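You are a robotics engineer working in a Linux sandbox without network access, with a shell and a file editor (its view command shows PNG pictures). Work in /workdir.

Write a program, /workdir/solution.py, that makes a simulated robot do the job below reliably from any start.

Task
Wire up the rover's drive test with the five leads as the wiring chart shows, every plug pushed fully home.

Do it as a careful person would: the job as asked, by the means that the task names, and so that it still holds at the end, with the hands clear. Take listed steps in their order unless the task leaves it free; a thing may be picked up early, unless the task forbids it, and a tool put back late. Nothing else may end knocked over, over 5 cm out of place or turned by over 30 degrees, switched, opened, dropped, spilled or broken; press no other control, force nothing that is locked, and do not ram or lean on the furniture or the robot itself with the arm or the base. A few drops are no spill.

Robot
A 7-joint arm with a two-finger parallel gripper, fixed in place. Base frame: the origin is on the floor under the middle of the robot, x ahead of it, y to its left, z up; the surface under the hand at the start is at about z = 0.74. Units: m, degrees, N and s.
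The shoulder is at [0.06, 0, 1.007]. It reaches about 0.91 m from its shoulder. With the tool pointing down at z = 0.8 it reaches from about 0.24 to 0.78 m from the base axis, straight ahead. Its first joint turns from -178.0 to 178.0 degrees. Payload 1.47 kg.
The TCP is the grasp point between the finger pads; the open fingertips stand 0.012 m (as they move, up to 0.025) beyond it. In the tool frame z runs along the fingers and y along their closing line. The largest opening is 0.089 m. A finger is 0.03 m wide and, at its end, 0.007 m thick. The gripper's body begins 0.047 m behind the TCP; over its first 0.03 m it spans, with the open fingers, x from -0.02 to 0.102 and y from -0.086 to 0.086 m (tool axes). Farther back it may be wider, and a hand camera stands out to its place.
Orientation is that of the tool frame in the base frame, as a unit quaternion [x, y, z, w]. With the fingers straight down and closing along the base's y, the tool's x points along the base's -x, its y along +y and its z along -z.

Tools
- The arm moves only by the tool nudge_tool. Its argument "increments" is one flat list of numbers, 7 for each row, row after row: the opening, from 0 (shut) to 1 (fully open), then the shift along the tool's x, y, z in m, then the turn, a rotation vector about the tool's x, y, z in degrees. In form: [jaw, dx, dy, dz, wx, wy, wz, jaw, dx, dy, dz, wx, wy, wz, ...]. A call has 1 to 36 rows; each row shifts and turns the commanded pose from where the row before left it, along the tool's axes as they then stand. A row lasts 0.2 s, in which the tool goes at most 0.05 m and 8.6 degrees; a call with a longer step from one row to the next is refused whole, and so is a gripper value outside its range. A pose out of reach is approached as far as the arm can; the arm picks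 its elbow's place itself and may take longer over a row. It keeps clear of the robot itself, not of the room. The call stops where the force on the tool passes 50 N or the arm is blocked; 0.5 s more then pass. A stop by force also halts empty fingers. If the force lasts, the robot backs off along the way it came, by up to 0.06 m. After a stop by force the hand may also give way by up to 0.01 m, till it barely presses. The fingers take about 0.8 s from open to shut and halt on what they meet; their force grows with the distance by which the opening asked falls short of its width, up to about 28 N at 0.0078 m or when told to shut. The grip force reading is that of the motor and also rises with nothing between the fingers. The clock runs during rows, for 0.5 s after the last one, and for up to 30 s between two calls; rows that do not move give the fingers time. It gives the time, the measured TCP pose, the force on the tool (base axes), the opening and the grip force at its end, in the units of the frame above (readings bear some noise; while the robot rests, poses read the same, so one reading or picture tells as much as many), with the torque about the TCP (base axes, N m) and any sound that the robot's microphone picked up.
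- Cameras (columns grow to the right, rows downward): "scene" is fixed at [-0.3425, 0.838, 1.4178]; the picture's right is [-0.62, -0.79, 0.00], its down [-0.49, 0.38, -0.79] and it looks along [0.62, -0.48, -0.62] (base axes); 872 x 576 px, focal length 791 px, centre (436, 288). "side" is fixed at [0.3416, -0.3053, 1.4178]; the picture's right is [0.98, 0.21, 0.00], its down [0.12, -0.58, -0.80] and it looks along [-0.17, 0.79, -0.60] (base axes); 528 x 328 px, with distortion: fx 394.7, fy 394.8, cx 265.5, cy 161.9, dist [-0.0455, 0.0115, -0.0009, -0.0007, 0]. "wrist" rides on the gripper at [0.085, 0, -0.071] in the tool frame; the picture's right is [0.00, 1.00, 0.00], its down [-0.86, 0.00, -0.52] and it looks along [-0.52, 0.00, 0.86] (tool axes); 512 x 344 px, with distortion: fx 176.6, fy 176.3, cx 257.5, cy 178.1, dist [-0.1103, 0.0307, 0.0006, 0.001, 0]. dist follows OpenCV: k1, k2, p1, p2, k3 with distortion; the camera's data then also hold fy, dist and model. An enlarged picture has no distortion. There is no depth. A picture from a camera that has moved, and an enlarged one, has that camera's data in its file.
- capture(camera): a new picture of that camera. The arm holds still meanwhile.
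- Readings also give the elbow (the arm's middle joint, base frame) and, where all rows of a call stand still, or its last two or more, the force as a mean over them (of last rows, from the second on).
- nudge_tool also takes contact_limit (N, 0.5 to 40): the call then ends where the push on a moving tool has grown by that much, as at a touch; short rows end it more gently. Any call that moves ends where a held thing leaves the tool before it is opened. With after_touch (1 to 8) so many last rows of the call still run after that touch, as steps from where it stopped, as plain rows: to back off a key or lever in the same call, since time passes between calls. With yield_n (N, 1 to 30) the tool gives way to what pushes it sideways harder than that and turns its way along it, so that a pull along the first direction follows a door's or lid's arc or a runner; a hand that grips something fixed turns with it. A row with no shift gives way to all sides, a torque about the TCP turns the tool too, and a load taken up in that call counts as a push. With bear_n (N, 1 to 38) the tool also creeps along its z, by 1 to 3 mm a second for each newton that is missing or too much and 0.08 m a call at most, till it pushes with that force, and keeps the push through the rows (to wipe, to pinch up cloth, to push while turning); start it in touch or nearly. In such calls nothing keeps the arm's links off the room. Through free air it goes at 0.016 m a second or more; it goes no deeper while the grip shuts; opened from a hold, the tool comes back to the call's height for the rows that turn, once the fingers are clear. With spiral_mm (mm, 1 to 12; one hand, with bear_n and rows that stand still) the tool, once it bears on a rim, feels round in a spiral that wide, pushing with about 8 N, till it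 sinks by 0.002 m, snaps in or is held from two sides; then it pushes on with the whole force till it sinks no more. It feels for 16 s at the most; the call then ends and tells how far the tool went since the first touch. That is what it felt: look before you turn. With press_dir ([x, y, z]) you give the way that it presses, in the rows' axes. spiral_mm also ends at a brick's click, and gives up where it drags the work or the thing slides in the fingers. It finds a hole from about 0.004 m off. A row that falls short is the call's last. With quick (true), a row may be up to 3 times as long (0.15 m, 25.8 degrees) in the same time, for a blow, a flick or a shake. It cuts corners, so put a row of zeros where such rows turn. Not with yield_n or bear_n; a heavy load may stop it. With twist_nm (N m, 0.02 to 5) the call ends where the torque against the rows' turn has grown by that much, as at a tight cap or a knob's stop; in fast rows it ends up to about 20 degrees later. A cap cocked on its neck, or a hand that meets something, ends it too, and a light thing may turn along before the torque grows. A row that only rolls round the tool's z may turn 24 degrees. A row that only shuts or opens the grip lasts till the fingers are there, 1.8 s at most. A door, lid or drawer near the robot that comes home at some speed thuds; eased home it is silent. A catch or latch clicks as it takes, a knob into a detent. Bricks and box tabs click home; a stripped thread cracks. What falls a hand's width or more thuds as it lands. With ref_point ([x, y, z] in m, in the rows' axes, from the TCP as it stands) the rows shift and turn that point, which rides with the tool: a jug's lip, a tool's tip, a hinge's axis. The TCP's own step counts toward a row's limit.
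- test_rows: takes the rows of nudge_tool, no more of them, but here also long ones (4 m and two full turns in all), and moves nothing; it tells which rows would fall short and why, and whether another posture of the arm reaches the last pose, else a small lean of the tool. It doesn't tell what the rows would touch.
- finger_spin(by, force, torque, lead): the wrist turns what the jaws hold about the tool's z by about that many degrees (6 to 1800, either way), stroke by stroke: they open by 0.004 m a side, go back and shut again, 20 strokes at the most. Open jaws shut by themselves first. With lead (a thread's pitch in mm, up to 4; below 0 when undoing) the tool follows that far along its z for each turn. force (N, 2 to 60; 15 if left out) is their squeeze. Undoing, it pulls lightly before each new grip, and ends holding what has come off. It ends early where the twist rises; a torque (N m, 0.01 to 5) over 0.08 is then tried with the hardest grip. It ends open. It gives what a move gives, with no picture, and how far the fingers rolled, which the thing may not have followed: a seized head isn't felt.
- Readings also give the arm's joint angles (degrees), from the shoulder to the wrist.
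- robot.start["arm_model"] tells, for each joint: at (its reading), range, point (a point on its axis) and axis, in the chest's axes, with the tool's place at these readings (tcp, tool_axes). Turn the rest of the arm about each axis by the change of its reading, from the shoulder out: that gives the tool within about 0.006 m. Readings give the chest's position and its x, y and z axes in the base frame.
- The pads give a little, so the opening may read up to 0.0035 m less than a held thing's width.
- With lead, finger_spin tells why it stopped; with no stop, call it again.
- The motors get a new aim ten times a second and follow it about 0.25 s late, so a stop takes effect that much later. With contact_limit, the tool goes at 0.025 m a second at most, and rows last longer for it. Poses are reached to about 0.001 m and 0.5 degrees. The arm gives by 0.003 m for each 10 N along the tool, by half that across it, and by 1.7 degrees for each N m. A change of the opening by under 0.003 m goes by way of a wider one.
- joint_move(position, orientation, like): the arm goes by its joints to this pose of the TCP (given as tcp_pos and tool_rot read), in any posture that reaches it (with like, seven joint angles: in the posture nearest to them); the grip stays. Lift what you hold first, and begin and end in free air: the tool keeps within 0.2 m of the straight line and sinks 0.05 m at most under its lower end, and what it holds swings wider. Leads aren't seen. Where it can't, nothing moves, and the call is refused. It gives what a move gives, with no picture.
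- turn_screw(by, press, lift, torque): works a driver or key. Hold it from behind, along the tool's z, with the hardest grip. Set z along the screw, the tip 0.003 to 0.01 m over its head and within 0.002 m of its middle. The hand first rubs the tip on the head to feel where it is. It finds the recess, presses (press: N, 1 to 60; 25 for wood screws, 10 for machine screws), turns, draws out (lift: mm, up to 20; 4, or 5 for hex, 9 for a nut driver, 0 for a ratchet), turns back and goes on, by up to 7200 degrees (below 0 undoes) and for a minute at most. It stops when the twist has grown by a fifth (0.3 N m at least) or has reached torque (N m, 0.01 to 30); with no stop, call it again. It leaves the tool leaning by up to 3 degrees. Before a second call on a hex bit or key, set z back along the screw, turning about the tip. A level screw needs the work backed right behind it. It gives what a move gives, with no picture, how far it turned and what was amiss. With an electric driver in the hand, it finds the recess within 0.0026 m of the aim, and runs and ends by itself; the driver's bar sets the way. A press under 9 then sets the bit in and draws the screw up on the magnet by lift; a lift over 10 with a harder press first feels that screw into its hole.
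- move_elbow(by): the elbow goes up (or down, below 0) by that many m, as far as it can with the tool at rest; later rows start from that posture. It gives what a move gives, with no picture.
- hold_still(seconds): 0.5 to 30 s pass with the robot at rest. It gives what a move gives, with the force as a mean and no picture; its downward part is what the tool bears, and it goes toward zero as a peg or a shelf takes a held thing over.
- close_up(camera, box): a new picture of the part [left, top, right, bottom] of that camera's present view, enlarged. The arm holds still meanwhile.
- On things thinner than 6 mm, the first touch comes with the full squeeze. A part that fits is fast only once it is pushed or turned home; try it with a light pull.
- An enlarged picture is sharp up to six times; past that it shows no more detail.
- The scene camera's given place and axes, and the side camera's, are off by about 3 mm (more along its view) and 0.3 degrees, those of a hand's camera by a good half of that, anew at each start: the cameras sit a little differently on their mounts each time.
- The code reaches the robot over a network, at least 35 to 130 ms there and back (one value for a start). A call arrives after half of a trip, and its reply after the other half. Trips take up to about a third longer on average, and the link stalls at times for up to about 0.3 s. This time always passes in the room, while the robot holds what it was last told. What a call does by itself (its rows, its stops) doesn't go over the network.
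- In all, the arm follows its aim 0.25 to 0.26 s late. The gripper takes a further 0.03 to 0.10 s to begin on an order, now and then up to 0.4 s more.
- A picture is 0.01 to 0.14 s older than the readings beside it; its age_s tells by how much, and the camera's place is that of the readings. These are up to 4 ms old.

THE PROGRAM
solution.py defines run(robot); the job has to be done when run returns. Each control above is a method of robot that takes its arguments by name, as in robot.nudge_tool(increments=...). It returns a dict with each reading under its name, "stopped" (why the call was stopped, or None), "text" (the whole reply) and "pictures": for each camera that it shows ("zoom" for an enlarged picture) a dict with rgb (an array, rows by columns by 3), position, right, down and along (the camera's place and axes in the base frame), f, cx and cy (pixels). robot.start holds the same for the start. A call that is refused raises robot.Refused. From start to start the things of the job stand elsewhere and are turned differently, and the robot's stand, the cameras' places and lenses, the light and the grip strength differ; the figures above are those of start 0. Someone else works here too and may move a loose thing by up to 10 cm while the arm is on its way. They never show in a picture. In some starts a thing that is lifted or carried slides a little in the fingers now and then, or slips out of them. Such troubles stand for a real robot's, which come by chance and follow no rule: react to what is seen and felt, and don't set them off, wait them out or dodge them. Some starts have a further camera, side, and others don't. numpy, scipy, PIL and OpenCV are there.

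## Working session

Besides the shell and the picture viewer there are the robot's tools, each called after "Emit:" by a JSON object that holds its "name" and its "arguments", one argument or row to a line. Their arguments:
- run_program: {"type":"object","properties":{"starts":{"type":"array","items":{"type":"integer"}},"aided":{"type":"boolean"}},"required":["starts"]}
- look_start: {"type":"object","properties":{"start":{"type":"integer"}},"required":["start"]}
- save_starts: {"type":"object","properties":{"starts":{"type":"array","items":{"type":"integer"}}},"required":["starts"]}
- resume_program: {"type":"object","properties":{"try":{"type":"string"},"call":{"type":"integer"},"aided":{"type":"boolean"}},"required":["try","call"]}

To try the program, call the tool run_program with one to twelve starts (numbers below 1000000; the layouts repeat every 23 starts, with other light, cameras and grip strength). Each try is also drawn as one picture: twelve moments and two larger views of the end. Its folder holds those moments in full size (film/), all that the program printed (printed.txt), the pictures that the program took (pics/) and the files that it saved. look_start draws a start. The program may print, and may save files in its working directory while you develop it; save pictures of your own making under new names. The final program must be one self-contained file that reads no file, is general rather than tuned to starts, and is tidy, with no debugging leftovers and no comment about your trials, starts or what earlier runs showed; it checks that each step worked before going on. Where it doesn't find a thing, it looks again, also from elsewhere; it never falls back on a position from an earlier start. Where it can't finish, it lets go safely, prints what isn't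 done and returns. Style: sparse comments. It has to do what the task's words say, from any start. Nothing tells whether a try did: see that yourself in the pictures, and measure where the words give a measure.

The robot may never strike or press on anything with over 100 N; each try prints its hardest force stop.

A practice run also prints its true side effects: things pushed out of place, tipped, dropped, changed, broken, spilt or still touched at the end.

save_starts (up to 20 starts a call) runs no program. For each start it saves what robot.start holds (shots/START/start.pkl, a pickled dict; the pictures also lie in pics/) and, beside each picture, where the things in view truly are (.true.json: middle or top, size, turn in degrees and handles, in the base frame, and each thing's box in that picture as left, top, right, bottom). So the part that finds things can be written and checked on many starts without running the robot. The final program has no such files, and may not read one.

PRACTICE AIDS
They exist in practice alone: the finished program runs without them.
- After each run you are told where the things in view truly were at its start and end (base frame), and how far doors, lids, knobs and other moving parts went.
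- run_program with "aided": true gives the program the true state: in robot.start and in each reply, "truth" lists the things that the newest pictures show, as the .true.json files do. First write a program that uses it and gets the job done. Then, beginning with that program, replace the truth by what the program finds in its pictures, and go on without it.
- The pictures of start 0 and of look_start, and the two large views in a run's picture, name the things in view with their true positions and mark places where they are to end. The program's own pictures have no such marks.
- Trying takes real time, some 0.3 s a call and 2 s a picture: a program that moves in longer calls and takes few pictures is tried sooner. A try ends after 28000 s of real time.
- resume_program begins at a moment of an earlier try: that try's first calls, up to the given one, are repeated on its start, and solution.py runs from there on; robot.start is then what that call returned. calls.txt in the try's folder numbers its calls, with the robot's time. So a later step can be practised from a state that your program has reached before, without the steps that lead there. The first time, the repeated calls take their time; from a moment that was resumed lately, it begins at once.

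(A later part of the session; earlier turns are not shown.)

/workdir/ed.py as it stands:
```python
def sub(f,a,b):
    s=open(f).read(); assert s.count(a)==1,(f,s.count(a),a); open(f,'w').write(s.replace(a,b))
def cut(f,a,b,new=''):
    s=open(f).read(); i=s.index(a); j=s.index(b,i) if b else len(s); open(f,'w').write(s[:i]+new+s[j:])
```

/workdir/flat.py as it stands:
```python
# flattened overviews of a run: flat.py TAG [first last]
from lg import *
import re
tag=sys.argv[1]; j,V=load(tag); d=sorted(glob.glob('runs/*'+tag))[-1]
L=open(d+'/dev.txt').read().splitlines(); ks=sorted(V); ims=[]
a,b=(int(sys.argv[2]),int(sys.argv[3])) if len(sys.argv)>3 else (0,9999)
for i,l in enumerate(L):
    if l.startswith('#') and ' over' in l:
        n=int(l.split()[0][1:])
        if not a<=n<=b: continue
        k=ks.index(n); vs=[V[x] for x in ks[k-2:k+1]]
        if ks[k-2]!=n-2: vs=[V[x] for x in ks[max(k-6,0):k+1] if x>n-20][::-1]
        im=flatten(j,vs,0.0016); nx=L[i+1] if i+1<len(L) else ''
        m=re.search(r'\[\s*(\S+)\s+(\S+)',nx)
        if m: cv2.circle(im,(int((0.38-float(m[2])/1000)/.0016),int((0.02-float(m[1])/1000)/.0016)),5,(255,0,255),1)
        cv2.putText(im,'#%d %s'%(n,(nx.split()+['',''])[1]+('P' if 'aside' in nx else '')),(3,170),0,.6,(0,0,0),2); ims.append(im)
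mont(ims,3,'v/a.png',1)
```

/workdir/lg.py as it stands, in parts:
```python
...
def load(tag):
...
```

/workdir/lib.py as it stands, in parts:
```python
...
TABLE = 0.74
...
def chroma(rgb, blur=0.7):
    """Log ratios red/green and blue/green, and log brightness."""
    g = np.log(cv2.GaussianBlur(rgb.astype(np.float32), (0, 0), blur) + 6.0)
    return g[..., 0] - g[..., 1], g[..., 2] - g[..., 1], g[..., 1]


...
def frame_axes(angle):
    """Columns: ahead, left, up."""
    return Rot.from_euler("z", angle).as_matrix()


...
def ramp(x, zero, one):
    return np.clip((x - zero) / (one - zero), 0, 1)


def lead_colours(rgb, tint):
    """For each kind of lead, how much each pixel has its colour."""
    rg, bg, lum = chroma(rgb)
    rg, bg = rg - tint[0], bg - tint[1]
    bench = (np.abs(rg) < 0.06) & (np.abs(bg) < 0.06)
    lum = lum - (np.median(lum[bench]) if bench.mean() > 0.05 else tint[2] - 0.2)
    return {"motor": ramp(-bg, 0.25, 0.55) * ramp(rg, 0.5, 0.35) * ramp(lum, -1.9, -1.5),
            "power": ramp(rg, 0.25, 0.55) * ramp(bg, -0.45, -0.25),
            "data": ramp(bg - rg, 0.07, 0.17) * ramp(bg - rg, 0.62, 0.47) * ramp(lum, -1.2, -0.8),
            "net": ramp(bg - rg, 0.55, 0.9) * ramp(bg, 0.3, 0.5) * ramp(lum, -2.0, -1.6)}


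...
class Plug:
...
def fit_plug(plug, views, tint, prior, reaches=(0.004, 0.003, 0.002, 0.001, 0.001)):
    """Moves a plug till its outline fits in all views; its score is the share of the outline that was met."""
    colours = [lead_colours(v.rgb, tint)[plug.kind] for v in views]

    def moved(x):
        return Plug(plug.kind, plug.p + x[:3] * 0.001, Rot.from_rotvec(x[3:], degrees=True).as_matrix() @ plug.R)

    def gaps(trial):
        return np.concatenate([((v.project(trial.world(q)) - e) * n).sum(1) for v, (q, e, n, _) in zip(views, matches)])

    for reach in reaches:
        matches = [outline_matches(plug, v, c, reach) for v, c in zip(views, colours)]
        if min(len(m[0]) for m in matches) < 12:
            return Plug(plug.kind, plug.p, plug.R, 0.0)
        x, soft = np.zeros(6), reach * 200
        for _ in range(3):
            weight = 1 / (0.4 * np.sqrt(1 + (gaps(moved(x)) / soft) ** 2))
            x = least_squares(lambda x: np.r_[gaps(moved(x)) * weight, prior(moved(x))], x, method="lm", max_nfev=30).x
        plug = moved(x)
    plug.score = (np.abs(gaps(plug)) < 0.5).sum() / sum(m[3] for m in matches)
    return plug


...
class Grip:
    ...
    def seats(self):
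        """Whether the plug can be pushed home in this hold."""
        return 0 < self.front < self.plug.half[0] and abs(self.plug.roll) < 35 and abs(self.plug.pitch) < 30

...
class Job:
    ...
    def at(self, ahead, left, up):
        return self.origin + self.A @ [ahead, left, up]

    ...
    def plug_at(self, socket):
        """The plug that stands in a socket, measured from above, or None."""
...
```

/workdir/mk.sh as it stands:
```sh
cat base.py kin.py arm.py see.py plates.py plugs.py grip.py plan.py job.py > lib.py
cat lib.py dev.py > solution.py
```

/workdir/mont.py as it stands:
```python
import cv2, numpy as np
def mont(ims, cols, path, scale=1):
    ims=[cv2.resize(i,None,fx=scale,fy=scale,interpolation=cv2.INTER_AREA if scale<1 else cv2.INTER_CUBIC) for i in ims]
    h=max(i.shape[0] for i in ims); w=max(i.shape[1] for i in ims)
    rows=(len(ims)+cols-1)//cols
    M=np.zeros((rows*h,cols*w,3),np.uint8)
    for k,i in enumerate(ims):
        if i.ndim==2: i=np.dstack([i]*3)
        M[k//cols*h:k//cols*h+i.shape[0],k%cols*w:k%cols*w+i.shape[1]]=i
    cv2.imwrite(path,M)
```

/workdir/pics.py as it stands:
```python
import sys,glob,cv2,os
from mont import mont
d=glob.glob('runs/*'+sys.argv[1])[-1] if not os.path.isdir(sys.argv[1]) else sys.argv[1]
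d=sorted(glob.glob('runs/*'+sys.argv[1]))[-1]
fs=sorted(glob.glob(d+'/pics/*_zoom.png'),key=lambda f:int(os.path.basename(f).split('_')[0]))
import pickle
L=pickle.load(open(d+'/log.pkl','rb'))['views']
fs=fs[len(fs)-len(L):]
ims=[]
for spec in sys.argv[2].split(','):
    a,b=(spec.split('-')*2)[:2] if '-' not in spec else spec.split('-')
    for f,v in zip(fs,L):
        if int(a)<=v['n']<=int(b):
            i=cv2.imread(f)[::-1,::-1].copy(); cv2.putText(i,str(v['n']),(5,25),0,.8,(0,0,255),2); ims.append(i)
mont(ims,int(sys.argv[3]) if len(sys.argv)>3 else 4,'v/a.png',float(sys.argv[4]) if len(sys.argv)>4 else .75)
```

View /workdir/runs/020_start17/film.png

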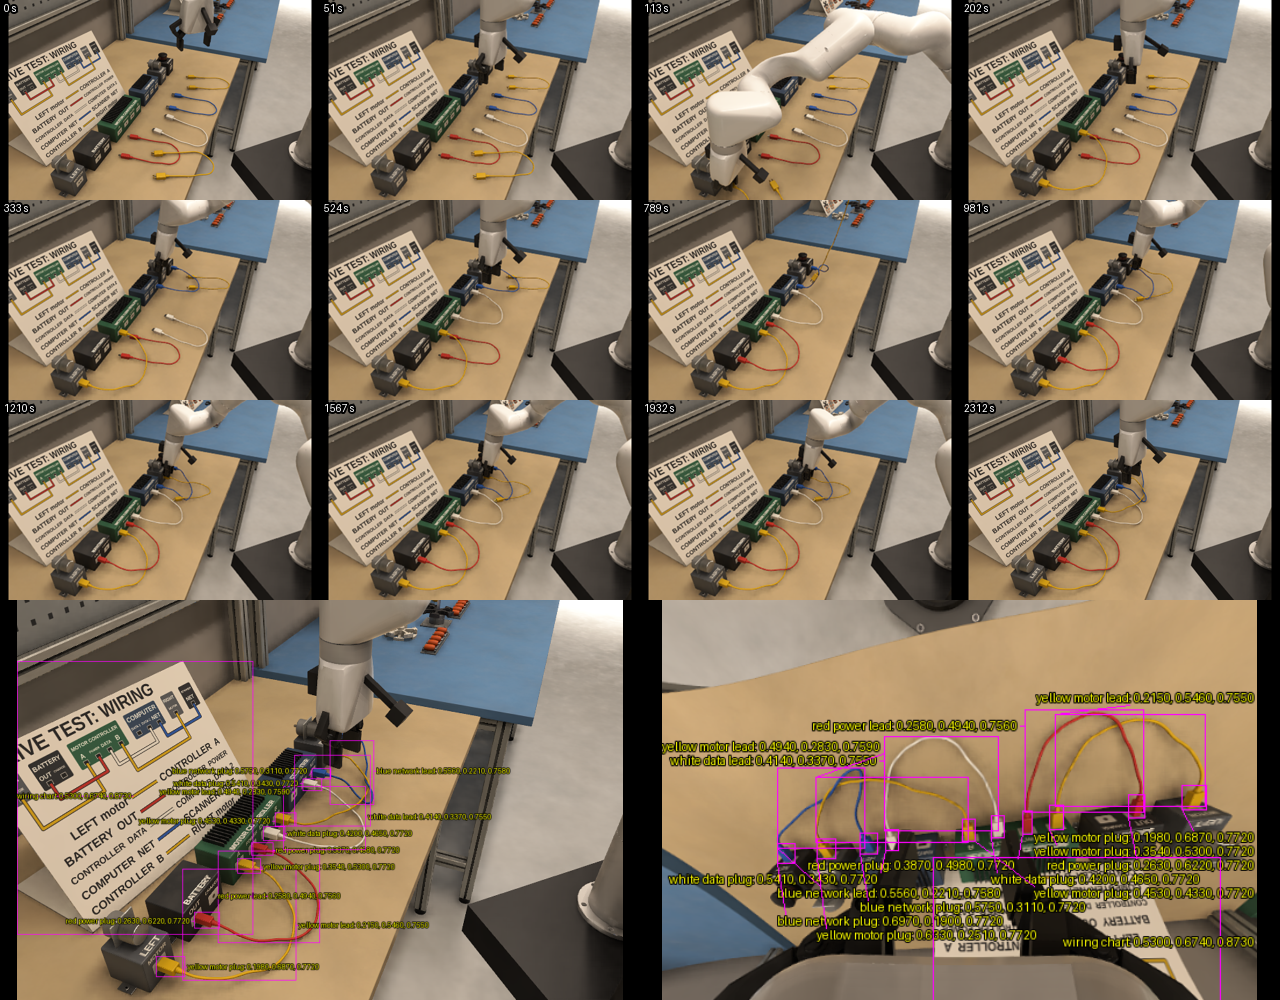

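```bash
cd /workdir && awk '/^#409/,/^#629/' runs/020_start17/dev.txt | cut -c1-190; python3 flat.py 020_start17 30 730
```

```text
#409 t697 over 6:(-132,-323,19,0.80) 10:(-101,-407,19,0.66)
 -> 6 CONTROLLER B
   lean 8 side 1
   insp #418 motor [-133.8 -322.4    6.5] y21 p0 r0 s1.00 true-est [ 0.1 -0.1 -0.5] yaw 0 tilt 90 z [0.74, 0.753] gap 24.2 off [ 0.  -1.4  0. ]  
   closed #423 gap 17.0 [  2.1 123.7 120.8]
   landing [-110.  -120.5    6.5]
   hang [-150.  -390.1  450. ] lean 30 F [ 0.2 -0.4 -0.1]
    #425 nudge_tool stopped in row 4: the force on the tool changed by as much a None [1.7, 3.7, -2.5]
CONTROLLER B: the hand met something on its way
   FREE motor [-70.  -80.5   6.5] y0 p0 r0 s0.00
    #426 nudge_tool stopped in row 33: the force on the tool changed by as much  None [5.8, -1.5, -2.4]
    #428 nudge_tool stopped in row 13: the force on the tool changed by as much  None [2.0, -1.3, 1.9]
#439 t750 over 6:(-102,-203,27,0.85) 10:(-96,-404,-37,0.82)
 -> 10 RIGHT motor
   lean 8 side 1
   insp #448 motor [ -96.9 -402.1    6.5] y-33 p0 r0 s1.00 true-est [-0.2  0.4 -0.5] yaw -0 tilt 90 z [0.74, 0.753] gap 27.0 off [0. 0. 0.]  
   closed #456 gap 16.9 [-21.8 109.1 166.7]
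   landing [-170.  -221.6    6.5]
   hang [-150.  -313.1  450. ] lean 30 F [-0.3 -0.4  0.5]
   hang [-130.  -231.6  450. ] lean 30 F [ 1.1  0.2 -1. ]
   hoisted #462 side 1 gap 16.7 F [ 0.5 -0.1  0.1]
   hand #471 gap 16.7 F [ 0.2 -0.1  0.2] q [-18.2 101.1 142.6] true-est [ 0.1  0.1 -0.1] yaw -0 tilt 90 z [0.765, 0.779]
   short #471 [-13.7  -1.    0.1] F [ 0.2 -0.1  0.2]
    #472 nudge_tool stopped in row 20: the force on the tool changed by as much  snap [-3.3, -0.1, 0.3]
   seat 10 #480 [ 0.1 -0.2 -0. ] s1.00 true-est [0.6 0.5 0. ] yaw -0 tilt 90 z [0.765, 0.779]
#485 t831 over 6:(-107,-217,35,0.83)
 -> 6 CONTROLLER B
   lean 8 side 1
   insp #494 motor [-108.2 -216.3    6.5] y37 p0 r0 s1.00 true-est [-0.  -0.1  0.5] yaw -0 tilt 87 z [0.739, 0.755] gap 24.2 off [14.8  1.4  0. ]  
   lean 8 side 1
   closed #505 gap 16.6 [ -0.1  98.8 153.8]
   STANDING 10
    #506 nudge_tool None pop [0.9, 0.1, -0.3]
   landing [-185.  -191.6    6.5]
   hang [-108.9 -327.6  450. ] lean 30 F [-0.2 -0.4 -0.7]
   hang [-144.9 -201.2  450. ] lean 30 F [-1.  -0.6 -1.2]
   hoisted #512 side 1 gap 16.6 F [-0.1 -0.6 -1.1]
   hand #519 gap 16.6 F [-0.2 -0.1 -0.4] q [  3.8 102.8 155.8] true-est [-0.1 -0.3  0.1] yaw 0 tilt 90 z [0.765, 0.779]
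   short #519 [-14.2   0.1  -0.1] F [-0.2 -0.1 -0.4]
    #520 nudge_tool stopped in row 22: the force on the tool changed by as much  snap [-1.0, -0.6, 0.3]
   seat 10 #528 [0.1 0.  0. ] s1.00 true-est [0.6 0.5 0. ] yaw -0 tilt 89 z [0.765, 0.779]
#533 t921 over 6:(-106,-216,35,0.82)
 -> 6 CONTROLLER B
   lean 8 side 1
   insp #542 motor [-106.2 -216.     6.5] y34 p0 r0 s1.00 true-est [0.3 0.2 0.5] yaw 0 tilt 88 z [0.74, 0.754] gap 24.2 off [14.8  1.4  0. ]  
   lean 8 side 1
   closed #550 gap 17.1 [ -0.4  98.7 153.4]
   STANDING 10
    #551 nudge_tool None pop [-0.3, -0.8, 0.2]
   landing [-200.  -266.6    6.5]
   hang [-108.7 -326.9  450. ] lean 30 F [ 0.4 -0.1  0.2]
   hang [-160.  -276.6  450. ] lean 30 F [-0.4 -0.8 -1.2]
   hoisted #557 side 1 gap 16.9 F [0.1 0.5 0. ]
   hand #565 gap 16.9 F [ 0.7 -0.3  0.1] q [  0.9 102.8 153.9] true-est [-0.3  0.1  0.8] yaw -0 tilt 89 z [0.766, 0.779]
   short #565 [-14.   -0.2   0.2] F [ 0.7 -0.3  0.1]
    #566 nudge_tool stopped in row 22: the force on the tool changed by as much  snap [-2.3, -0.6, 1.0]
   seat 10 #574 [-0.1  0.2  0. ] s1.00 true-est [0.6 0.5 0. ] yaw -0 tilt 89 z [0.765, 0.779]
#579 t1008 over 6:(-108,-216,35,0.82)
 -> 6 CONTROLLER B
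   lean 8 side 1
   insp #588 motor [-108.3 -215.2    6.5] y37 p0 r0 s1.00 true-est [0.3 0.1 0.5] yaw -0 tilt 89 z [0.74, 0.754] gap 27.0 off [14.8  0.   0. ]  
   lean 8 side 1
   closed #599 gap 17.0 [ -0.2  98.5 153.6]
   STANDING 10
    #600 nudge_tool None pop [0.1, -0.6, 0.2]
   landing [-140.  -206.6    6.5]
   hang [-109.4 -327.3  450. ] lean 30 F [-0.2  0.1 -0.4]
   hang [-100.  -216.5  450. ] lean 30 F [-0.6 -0.3 -1.2]
   hoisted #606 side 1 gap 17.0 F [-1.2 -0.2  0. ]
   hand #615 gap 17.0 F [0.1 0.8 0.3] q [  2.3 102.  155. ] true-est [-0.3  0.3 -0.4] yaw -0 tilt 90 z [0.766, 0.779]
   short #615 [-14.    1.    0.4] F [0.1 0.8 0.3]
    #616 nudge_tool stopped in row 22: the force on the tool changed by as much  snap [-0.5, -0.7, -1.2]
   seat 10 #624 [ 0.1  0.1 -0. ] s1.00 true-est [0.6 0.5 0. ] yaw -0 tilt 90 z [0.765, 0.779]
#629 t1099 over 6:(-107,-217,35,0.83)
```

View /workdir/v/a.png

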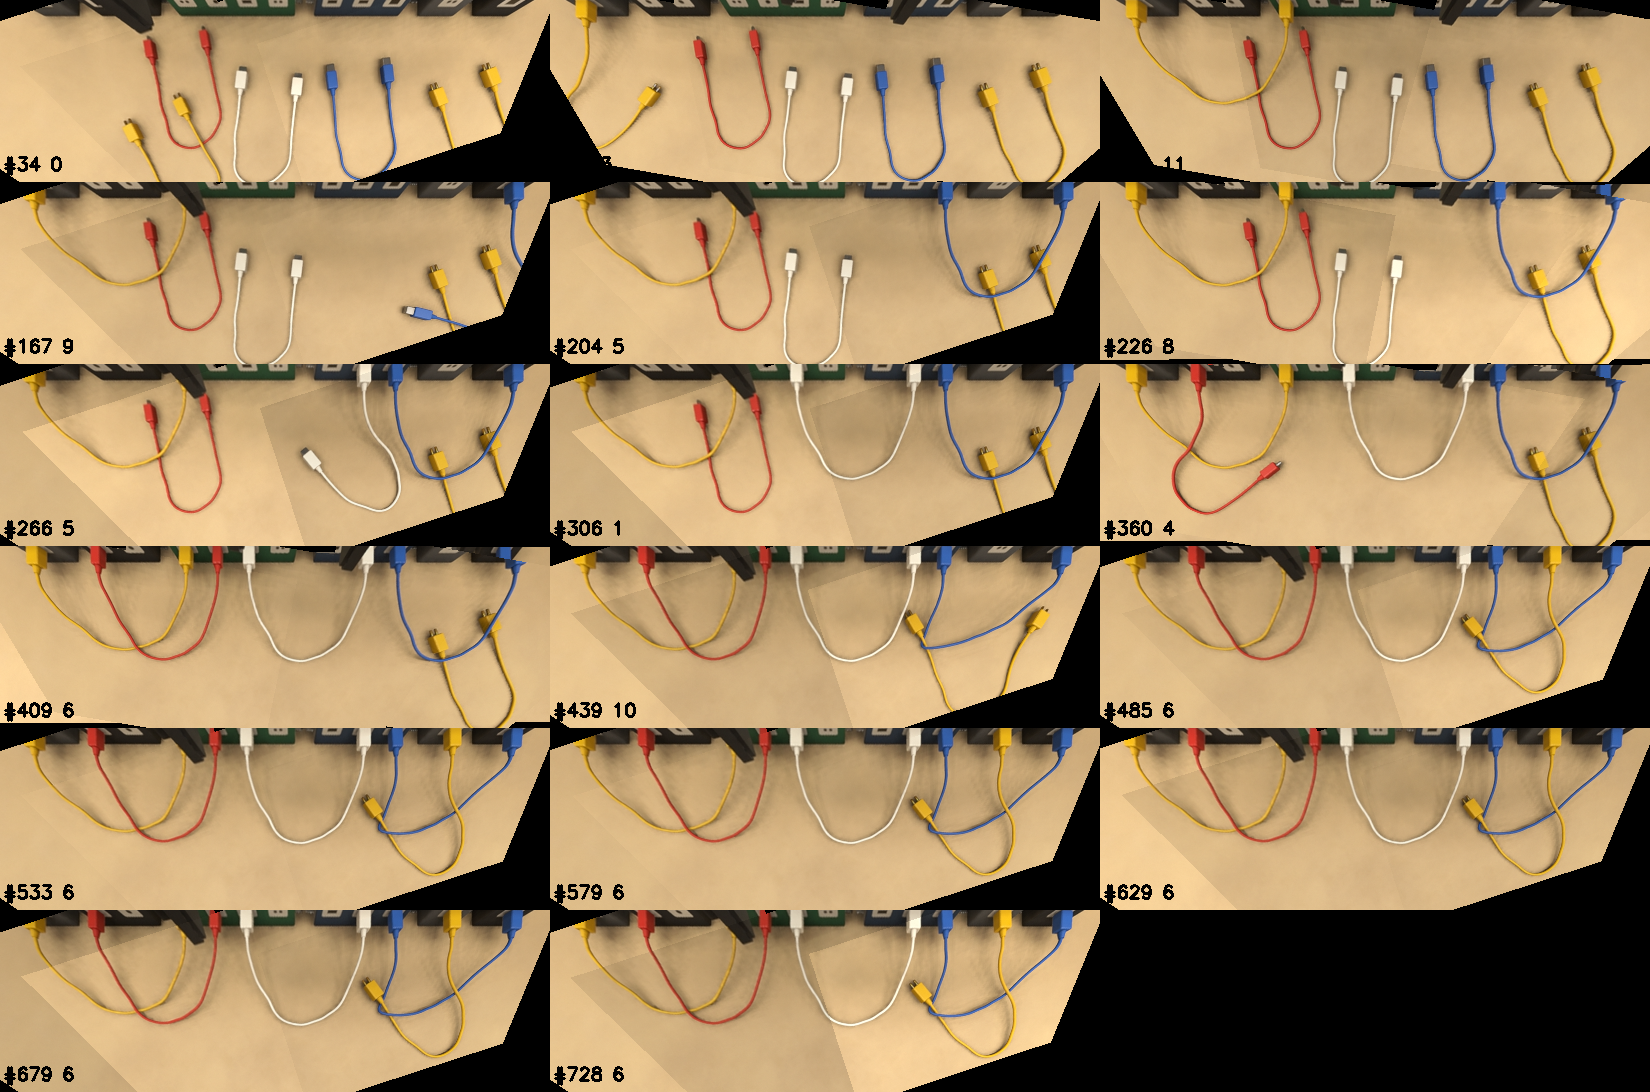

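```bash
cd /workdir && awk '/^#204/,/^#226/' runs/020_start17/dev.txt | cut -c1-190; awk '/^#425/,/^#471/' runs/020_start5/dev.txt | cut -c1-190|head -8;  awk '/^#301/,/^#531/' runs/020_start3/dev.txt | grep -v 'short\|hang\|nudge_tool stopped'| cut -c1-170; python3 flat.py 020_start3; cp v/a.png v/b.png; python3 pics.py 020_start17 205-218 3 0.8
```

```text
#204 t338 over 6:(-133,-322,19,0.77) 10:(-102,-407,19,0.63) 1:(-58,142,11,0.79) 4:(-42,54,11,0.79) 5:(-105,-5,-5,0.83) 8:(-115,-94,-5,0.86)
 -> 5 CONTROLLER DATA
   lean 8 side -1
   insp #212 data [-108.    -5.4    8.1] y-9 p2 r-24 s0.71 true-est [ 0.2  1.2 -2. ] yaw 2 tilt 90 z [0.74, 0.753] NOGRIP
CONTROLLER DATA: there is no room for the fingers
#226 t376 over 6:(-132,-322,19,0.79) 10:(-102,-407,19,0.65) 1:(-58,143,11,0.84) 4:(-43,54,11,0.82) 5:(-105,-4,-5,0.86) 8:(-117,-94,-5,0.83)
#425 t711 over 8:(-144,-82,-45,0.87)
 -> 8 COMPUTER DATA 2
   lean 8 side -1
   insp #431 data [-146.1  -79.3    8.5] y-45 p2 r-18 s0.81 true-est [ 0.1  0.8 -2.5] yaw 1 tilt 90 z [0.74, 0.753] NOGRIP
   lean 8 side -1
   closed #441 gap 17.2 [  28.1  109.8 -160.4]
   STANDING 5
    #442 nudge_tool None pop [0.3, -0.8, 0.0]
#301 t488 over 0:(-174,139,-21,0.83) 3:(-198,92,-5,0.82) 6:(-93,-330,19,0.81) 10:(-68,-419,11,0.64)
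 -> 3 CONTROLLER A
   lean 8 side -1
   insp #312 motor [-198.2   93.6    6.5] y-3 p0 r0 s1.00 true-est [-0.3 -0.3 -0.5] yaw 0 tilt 90 z [0.74, 0.753] gap 27.0 off [0. 0. 0.]  
   closed #320 gap 17.0 [   0.2  121.1 -133.7]
   landing [-185.   203.     6.5]
   hoisted #326 side -1 gap 17.0 F [-0.1 -0.1  0. ]
   hand #332 gap 17.0 F [0.7 0.3 0.4] q [   4.1   82.7 -150.3] true-est [-0.3 -0.2 -0.5] yaw 0 tilt 96 z [0.763, 0.781]
    SPIRAL clock: 574.3 tcp_pos: [0.3153, 0.6337, 0.7958] tool_rot: [-0.374, 0.927, 0.004, 0.032] contact_force: [-0.9, -0.8, -0.1] mean force: [-5.46, -7.04, 0.68] momen
   seat 3 #342 [0.1 0.8 0. ] s1.00 true-est [-0.7  0.5  0. ] yaw -1 tilt 90 z [0.765, 0.779]
#356 t603 over 0:(-184,196,67,0.84) 6:(-92,-333,11,0.83) 10:(-70,-417,19,0.66)
 -> 0 LEFT motor
   lean 27 side -1
   insp #367 motor [-185.2  196.3    6.5] y71 p0 r0 s0.99 true-est [-1.3  0.2 -0.5] yaw 0 tilt 90 z [0.74, 0.753] gap 27.0 off [0. 0. 0.]  
   lean 8 side -1
   closed #378 gap 17.3 [   2.7   78.2 -152. ]
   STANDING 3
    #379 nudge_tool None pop [-0.2, 0.0, 0.5]
   landing [-110.   128.     6.5]
   hoisted #385 side -1 gap 16.9 F [-0.6 -0.9  0.8]
   hand #394 gap 16.9 F [ 0.9 -0.6 -0.2] q [   3.7   83.2 -150.7] true-est [-0.7 -0.5 -0.4] yaw -0 tilt 95 z [0.763, 0.78]
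    SPIRAL clock: 699.9 tcp_pos: [0.3154, 0.6325, 0.7936] tool_rot: [-0.384, 0.922, 0.015, 0.041] contact_force: [-0.7, 0.3, -1.5] mean force: [-5.93, -6.76, 1.54] moment
   seat 3 #404 [-0.1  0.3 -0. ] s1.00 true-est [-1.4 -0.2  0. ] yaw 0 tilt 91 z [0.764, 0.779]
#418 t729 over 0:(-114,138,35,0.84) 6:(-92,-330,19,0.83) 10:(-70,-417,19,0.66)
 -> 0 LEFT motor
   lean 24 side -1
   insp #429 motor [-115.3  136.6    6.5] y32 p0 r0 s1.00 true-est [-1.4 -0.1  0.5] yaw -0 tilt 88 z [0.74, 0.754] gap 24.2 off [14.8 -1.4  0. ]  
   lean 8 side -1
   closed #440 gap 16.9 [   1.2   77.8 -152.7]
   STANDING 3
    #441 nudge_tool None pop [-0.1, 0.3, 0.2]
   landing [-140.   203.     6.5]
   hoisted #447 side -1 gap 16.9 F [-0.4 -0.3 -0.2]
   hand #456 gap 16.9 F [-0.1 -0.7  0.3] q [   5.2   82.6 -150. ] true-est [-0.5  0.1 -0. ] yaw -0 tilt 91 z [0.765, 0.779]
   seat 3 #465 [0.1 0.6 0. ] s1.00 true-est [-0.7  0.5  0. ] yaw 0 tilt 90 z [0.765, 0.779]
#479 t845 over 0:(-147,191,51,0.86) 6:(-91,-333,11,0.83) 10:(-69,-417,19,0.66)
 -> 0 LEFT motor
   lean 24 side -1
   insp #490 motor [-147.9  190.8    6.5] y53 p0 r0 s0.99 true-est [-0.7 -0.1 -0.5] yaw 0 tilt 90 z [0.74, 0.753] gap 27.0 off [0. 0. 0.]  
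   closed #498 gap 16.8 [  41.3  109.6 -159.2]
   hand #507 gap 17.3 F [ 0.4  0.1 -0.7] q [  25.9   47.4 -117.1] true-est [-0.3 -0.2 -0.4] yaw -0 tilt 92 z [0.766, 0.781]
   seat 0 #517 [0.3 0.3 0.1] s1.00 true-est [-0.7  0.1  0. ] yaw 0 tilt 89 z [0.765, 0.779]
#531 t927 over 6:(-93,-333,11,0.83) 10:(-70,-417,19,0.66)
```

View /workdir/v/b.png

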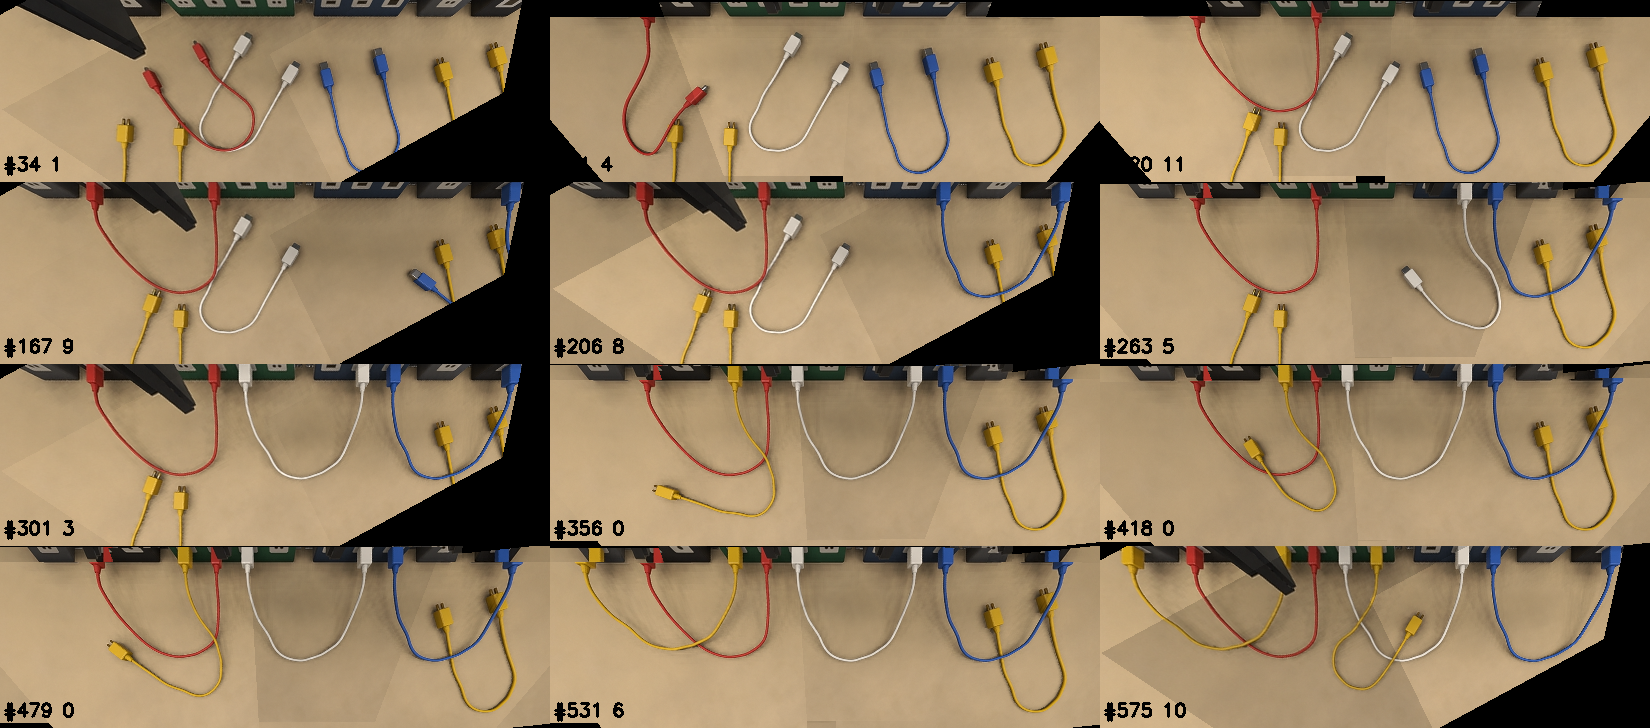

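View /workdir/v/a.png

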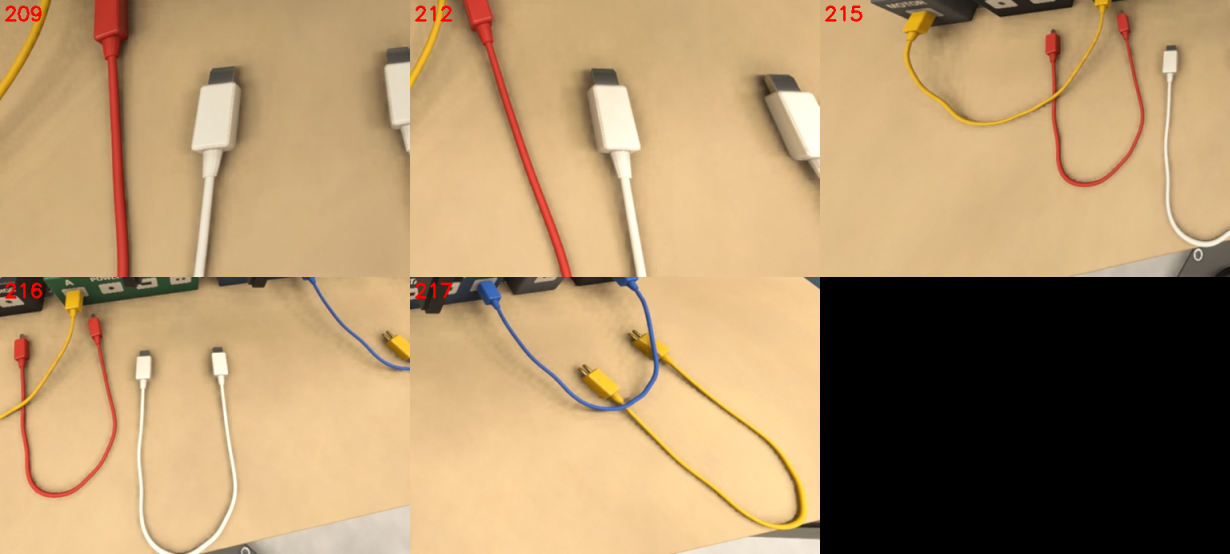

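```bash
cd /workdir && cat lg.py dbg.py mont.py; cat > t11.py <<'E'
from lg import *
ims=[]
for tag,ns in (('020_start17',(209,212)),('020_start5',(428,431))):
    j,V=load(tag)
    for n in ns:
        v=V[n]; m=lead_colours(v.rgb,j.tint)['data']
        rg,bg,lum=chroma(v.rgb); rg=rg-j.tint[0]; bg=bg-j.tint[1]
        ims+=[v.rgb[...,::-1].copy(),cv2.cvtColor((m*255).astype(np.uint8),cv2.COLOR_GRAY2BGR),cv2.applyColorMap(np.clip((bg-rg+0.05)/0.45*255,0,255).astype(np.uint8),cv2.COLORMAP_JET),cv2.applyColorMap(np.clip((lum-j.tint[2]+0.7)/1.2*255,0,255).astype(np.uint8),cv2.COLORMAP_JET)]
    print(j.tint)
mont(ims,4,'v/a.png',0.8)
E
python3 t11.py
```

```text
from lib import *
import pickle,glob,os,sys
from mont import mont
np.set_printoptions(suppress=True,linewidth=200,precision=1)
NAMES = {"motor": "yellow motor plug", "power": "red power plug", "data": "white data plug", "net": "blue network plug"}
def load(tag):
    d=sorted(glob.glob('/workdir/runs/*'+tag))[-1]
    L=pickle.load(open(d+'/log.pkl','rb'))
    fs=sorted(glob.glob(d+'/pics/*_zoom.png'),key=lambda f:int(os.path.basename(f).split('_')[0]))
    V={}; fs=fs[len(fs)-len(L['views']):]
    for f,p in zip(fs,L['views']):
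        v=View.__new__(View); v.__dict__.update(p); v.rgb=cv2.imread(f)[...,::-1].copy(); V[p['n']]=v
    j=Job.__new__(Job); j.place(L['origin'],L['angle']); j.tint=L['tint']; j.seats=[Plug(k,p,j.A) for (_,k),p in zip(SOCKETS,L['seats'])]; j.seated=set(); j.trouble={}
    return j,V
def true_plugs(v):
    t=v.truth_all; t=t['things'] if isinstance(t,dict) else t; out=[]
    for k,n in NAMES.items():
        for x in t:
            if x['name']==n: out.append(Plug(k,x['centre'],frame_axes(math.radians(x.get('yaw',0)+90))))
    return out
def flatten(j,views,res=0.001,z=0.01):
    out=None
    for v in views:
        img,seen=rectify(v,j.origin+UP*z,-j.A[:,1],-j.A[:,0],np.arange(-0.38,0.5,res),np.arange(-0.02,0.27,res))
        if out is None: out=np.zeros_like(img)
        out[seen]=img[seen]
    return out[...,::-1].copy()
from lib import *
def draw(view,plugs,scale=1,img=None):
    im=cv2.resize(view.rgb[...,::-1],None,fx=scale,fy=scale,interpolation=cv2.INTER_CUBIC) if img is None else img
    for p in plugs:
        for part in p.parts():
            u=(view.project(part)+.5)*scale-.5
            cv2.polylines(im,[np.round(cv2.convexHull(u.astype(np.float32))*8).astype(np.int32)],True,(255,0,255),1,cv2.LINE_AA,3)
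        u=view.project(p.p)*scale
        cv2.putText(im,f'{p.score:.2f}',(int(u[0])+15,int(u[1])),0,.45,(0,0,0),1)
    return im
import cv2, numpy as np
def mont(ims, cols, path, scale=1):
    ims=[cv2.resize(i,None,fx=scale,fy=scale,interpolation=cv2.INTER_AREA if scale<1 else cv2.INTER_CUBIC) for i in ims]
    h=max(i.shape[0] for i in ims); w=max(i.shape[1] for i in ims)
    rows=(len(ims)+cols-1)//cols
    M=np.zeros((rows*h,cols*w,3),np.uint8)
    for k,i in enumerate(ims):
        if i.ndim==2: i=np.dstack([i]*3)
        M[k//cols*h:k//cols*h+i.shape[0],k%cols*w:k%cols*w+i.shape[1]]=i
    cv2.imwrite(path,M)
[ 0.2 -0.3  5.1]
[ 0.1 -0.2  5.1]
```

View /workdir/v/a.png

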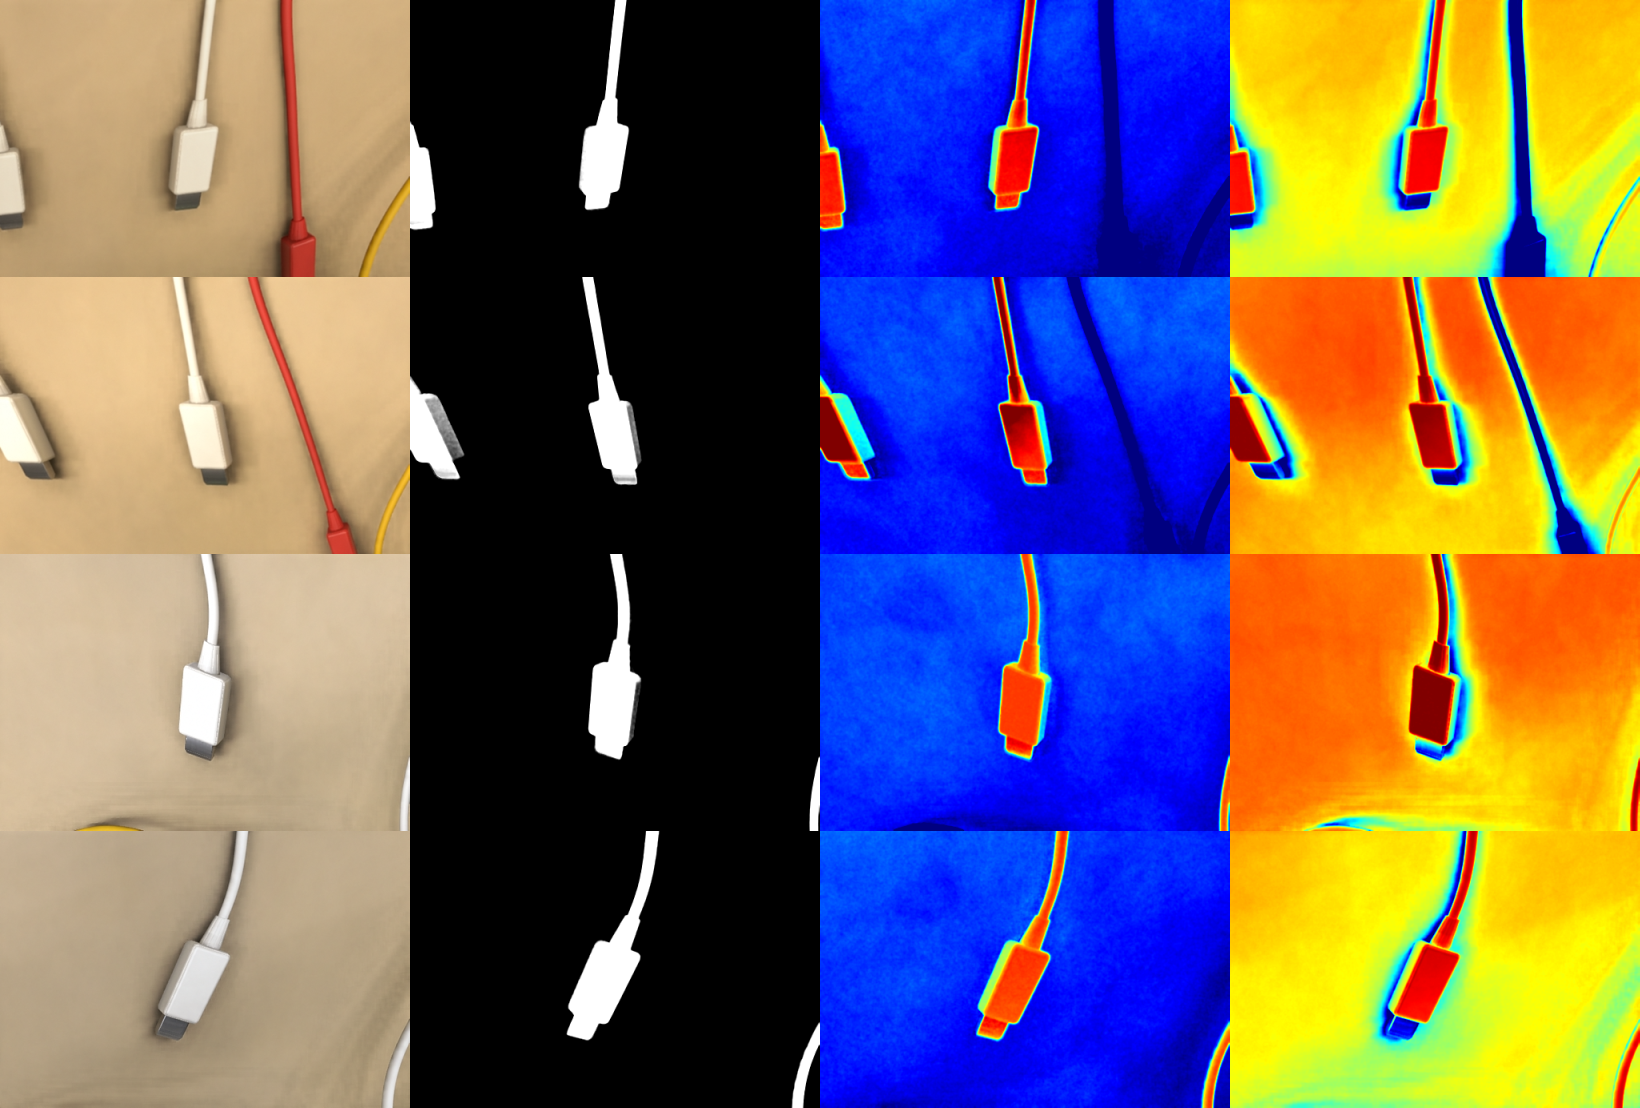

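```bash
cd /workdir && cat > t11.py <<'E'
from lg import *
import lib,re
cases=[]
for d in sorted(glob.glob('runs/01[2-9]*')+glob.glob('runs/02*')):
    if not os.path.exists(d+'/dev.txt'): continue
    L=[l for l in open(d+'/dev.txt') if l.startswith('   insp') and ' data ' in l]
    if not L: continue
    j,V=load(os.path.basename(d)); ks=sorted(V)
    for l in L:
        n=int(l.split()[1][1:]); m=re.search(r'\[([^\]]*)\] y(\S+)',l); t=re.search(r'z \[(\S+), (\S+)\]',l)
        if not t or float(t[2])>0.7535: continue
        vs=[V[k] for k in ks if n-9<k<=n]
        vs=vs[-3:-1] if len(vs)>=3 and vs[-1].c[2]<0.92 and abs(vs[-3].c[2]-0.946)<0.01 else vs[-2:]
        if abs(vs[0].c[2]-0.946)>0.012: continue
        p=np.array(m[1].split(),float)/1000
        cases.append((os.path.basename(d),n,vs,Plug('data',j.at(p[0]+0.001,p[1]-0.001,0.007),frame_axes(j.angle+math.radians(float(m[2])+3))),j.tint))
    del V
print(len(cases))
old=lib.lead_colours
def mk(a,b,local):
    def f(rgb,tint):
        out=old(rgb,tint)
        rg,bg,lum=chroma(rgb); rg,bg=rg-tint[0],bg-tint[1]
        bench=(np.abs(rg)<0.06)&(np.abs(bg)<0.06)
        lum=lum-(np.median(lum[bench]) if bench.mean()>0.05 else tint[2]-0.2)
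        cool=bg-rg
        if local and bench.mean()>0.05: cool=cool-np.median(cool[bench])
        out['data']=ramp(cool,a,b)*ramp(bg-rg,0.62,0.47)*ramp(lum,-1.2,-0.8)
        return out
    return f
for a,b,local in ((0.07,0.17,0),(0.05,0.12,0),(0.04,0.11,1),(0.03,0.09,1)):
    lib.lead_colours=mk(a,b,local)
    r=[lib.fit_plug(p,vs,t,on_bench) for _,_,vs,p,t in cases]
    print(a,b,local,'score min %.2f mean %.2f'%(min(x.score for x in r),np.mean([x.score for x in r])),'roll',sorted(round(abs(x.roll)) for x in r)[-6:],'z',np.percentile([(x.p[2]-TABLE)*1000 for x in r],[0,10,50,90,100]))
E
python3 t11.py
```

```text
29
0.07 0.17 0 score min 0.72 mean 0.93 roll [5, 16, 18, 19, 24, 35] z [5.7 6.1 6.5 7.8 8.5]
0.05 0.12 0 score min 0.83 mean 0.98 roll [2, 2, 2, 3, 10, 27] z [5.9 6.2 6.6 7.2 7.5]
0.04 0.11 1 score min 0.77 mean 0.95 roll [3, 4, 4, 16, 18, 21] z [5.9 6.2 6.6 7.2 8.6]
0.03 0.09 1 score min 0.82 mean 0.98 roll [2, 3, 3, 3, 4, 6] z [5.9 6.2 6.6 7.  7.2]
```

```bash
cd /workdir && python3 - <<'E'
from ed import *
sub('plugs.py','''def lead_colours(rgb, tint):
    """For each kind of lead, how much each pixel has its colour."""''','''def lead_colours(rgb, tint, near=False):
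    """For each kind of lead, how much each pixel has its colour; in a near view the shaded sides of white count too."""''')
sub('plugs.py','''    lum = lum - (np.median(lum[bench]) if bench.mean() > 0.05 else tint[2] - 0.2)
''','''    lum = lum - (np.median(lum[bench]) if bench.mean() > 0.05 else tint[2] - 0.2)
    pale = ramp(bg - rg - np.median((bg - rg)[bench]), 0.03, 0.09) if near and bench.mean() > 0.05 else ramp(bg - rg, 0.07, 0.17)
''')
sub('plugs.py','"data": ramp(bg - rg, 0.07, 0.17) * ramp','"data": pale * ramp')
sub('plugs.py','colours = [lead_colours(v.rgb, tint)[plug.kind] for v in views]','colours = [lead_colours(v.rgb, tint, True)[plug.kind] for v in views]')
E
sh mk.sh; cat > t12.py <<'E'
from lg import *
import lib,re
old=lib.lead_colours
res={0:[],1:[]}
for d in sorted(glob.glob('runs/015*')+glob.glob('runs/02*')):
    L=[l for l in open(d+'/dev.txt') if re.match(r'   seat (5|8) ',l) and 'NONE' not in l]
    if not L: continue
    j,V=load(os.path.basename(d))
    for l in L:
        s,n=int(l.split()[1]),int(l.split()[2][1:])
        j.look_down=lambda *a: V[n]
        for near in (0,1):
            lib.lead_colours=lambda rgb,t,_=0: old(rgb,t,near)
            p=j.plug_at(s); res[near].append((((p.p-j.seats[s].p)@j.A)[0]*1000,p.score) if p else (99,0))
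for k in res: print(k,np.percentile(res[k],[0,10,50,90,100],axis=0).T.round(2).tolist())
E
python3 t12.py
```

```text
0 [[-0.27, -0.2, -0.03, 0.2, 0.34], [0.88, 0.89, 0.94, 0.99, 1.0]]
1 [[-0.3, -0.21, -0.04, 0.17, 0.28], [0.87, 0.87, 0.91, 0.98, 0.99]]
```

```bash
cd /workdir && cat > t13.py <<'E'
import glob,re,sys,numpy as np
MATE={0:3,3:0,1:4,4:1,5:8,8:5,9:11,11:9,6:10,10:6}
LAT=[293,202,154,72,26,-20,-66,-146,-192,-238,-322,-412]
rows=[]
for d in sorted(sum((glob.glob('runs/%s*'%t) for t in sys.argv[1:]),[])):
    land=None
    for l in open(d+'/dev.txt'):
        if l.startswith(' -> '): s=int(l.split()[1])
        if l.startswith('   STANDING'): s=int(l.split()[1])
        if l.startswith('   landing'): land=np.array(re.search(r'\[([^\]]*)\]',l)[1].split(),float); first=s
        if l.startswith('   hang'): lean=int(re.search(r'lean (\d+)',l)[1]); hang=np.array(re.search(r'\[([^\]]*)\]',l)[1].split(),float)
        if l.startswith('   hoisted'): side=l.split()[3]
        if l.startswith('#') and land is not None:
            m=re.search(r' %d:\(([^)]*)\)'%MATE[first],l); way=np.sign(first-MATE[first])
            if m and not (d.endswith('020_start17') and first in(6,10)):
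                x,y,h,sc=map(float,m[1].split(','))
                rows.append((-land[0],(land[1]-LAT[first])*way,-x,(y-LAT[first])*way,h*way))
                print(d[5:],first,'side',side,'lean',lean,'plan back %.0f aside %.0f  got back %.0f aside %.0f head %.0f'%rows[-1],sc)
            land=None
r=np.array(rows); X=np.column_stack([np.ones(len(r)),r[:,0]-140,r[:,1]-90])
for k in (2,3,4):
    c=np.linalg.lstsq(X,r[:,k],rcond=None)[0]; print(c.round(2),np.std(X@c-r[:,k]).round(1))
E
python3 t13.py 020
```

```text
020_start17 0 side -1 lean 30 plan back 125 aside 54  got back 133 aside 70 head 37 0.81
020_start17 11 side 1 lean 30 plan back 185 aside 130  got back 189 aside 118 head 75 0.69
020_start17 8 side 1 lean 30 plan back 125 aside 70  got back 130 aside 74 head 35 0.82
020_start17 1 side -1 lean 30 plan back 155 aside 129  got back 149 aside 93 head 53 0.82
020_start19 1 side -1 lean 30 plan back 125 aside 66  got back 137 aside 56 head 45 0.78
020_start19 0 side -1 lean 30 plan back 140 aside 50  got back 150 aside 65 head 45 0.81
020_start19 11 side 1 lean 30 plan back 125 aside 120  got back 133 aside 111 head 51 0.72
020_start19 5 side 1 lean 30 plan back 125 aside 50  got back 135 aside 61 head 37 0.86
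020_start19 10 side 1 lean 30 plan back 170 aside 105  got back 168 aside 103 head 59 0.83
020_start3 1 side -1 lean 30 plan back 125 aside 54  got back 133 aside 52 head 45 0.81
020_start3 11 side 1 lean 30 plan back 125 aside 131  got back 138 aside 112 head 51 0.76
020_start3 8 side -1 lean 30 plan back 125 aside 56  got back 132 aside 74 head 43 0.85
020_start3 3 side -1 lean 30 plan back 185 aside 131  got back 184 aside 124 head 67 0.84
020_start3 3 side -1 lean 30 plan back 110 aside 56  got back 114 aside 66 head 35 0.84
020_start3 3 side -1 lean 30 plan back 140 aside 131  got back 147 aside 119 head 51 0.86
020_start3 6 side 1 lean 30 plan back 110 aside 54  got back 105 aside 56 head 29 0.87
020_start5 1 side -1 lean 30 plan back 125 aside 86  got back 139 aside 70 head 45 0.79
020_start5 11 side 1 lean 30 plan back 155 aside 129  got back 165 aside 115 head 51 0.74
020_start5 10 side 1 lean 30 plan back 125 aside 129  got back 116 aside 113 head 43 0.85
020_start5 0 side -1 lean 30 plan back 140 aside 56  got back 131 aside 52 head 13 0.82
020_start5 5 side -1 lean 30 plan back 140 aside 56  got back 144 aside 62 head 45 0.87
020_start5 5 side -1 lean 30 plan back 155 aside 86  got back 161 aside 81 head 53 0.86
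[144.31   0.93  -0.  ] 6.6
[85.63  0.09  0.67] 8.0
[46.77  0.3   0.15] 7.5
```

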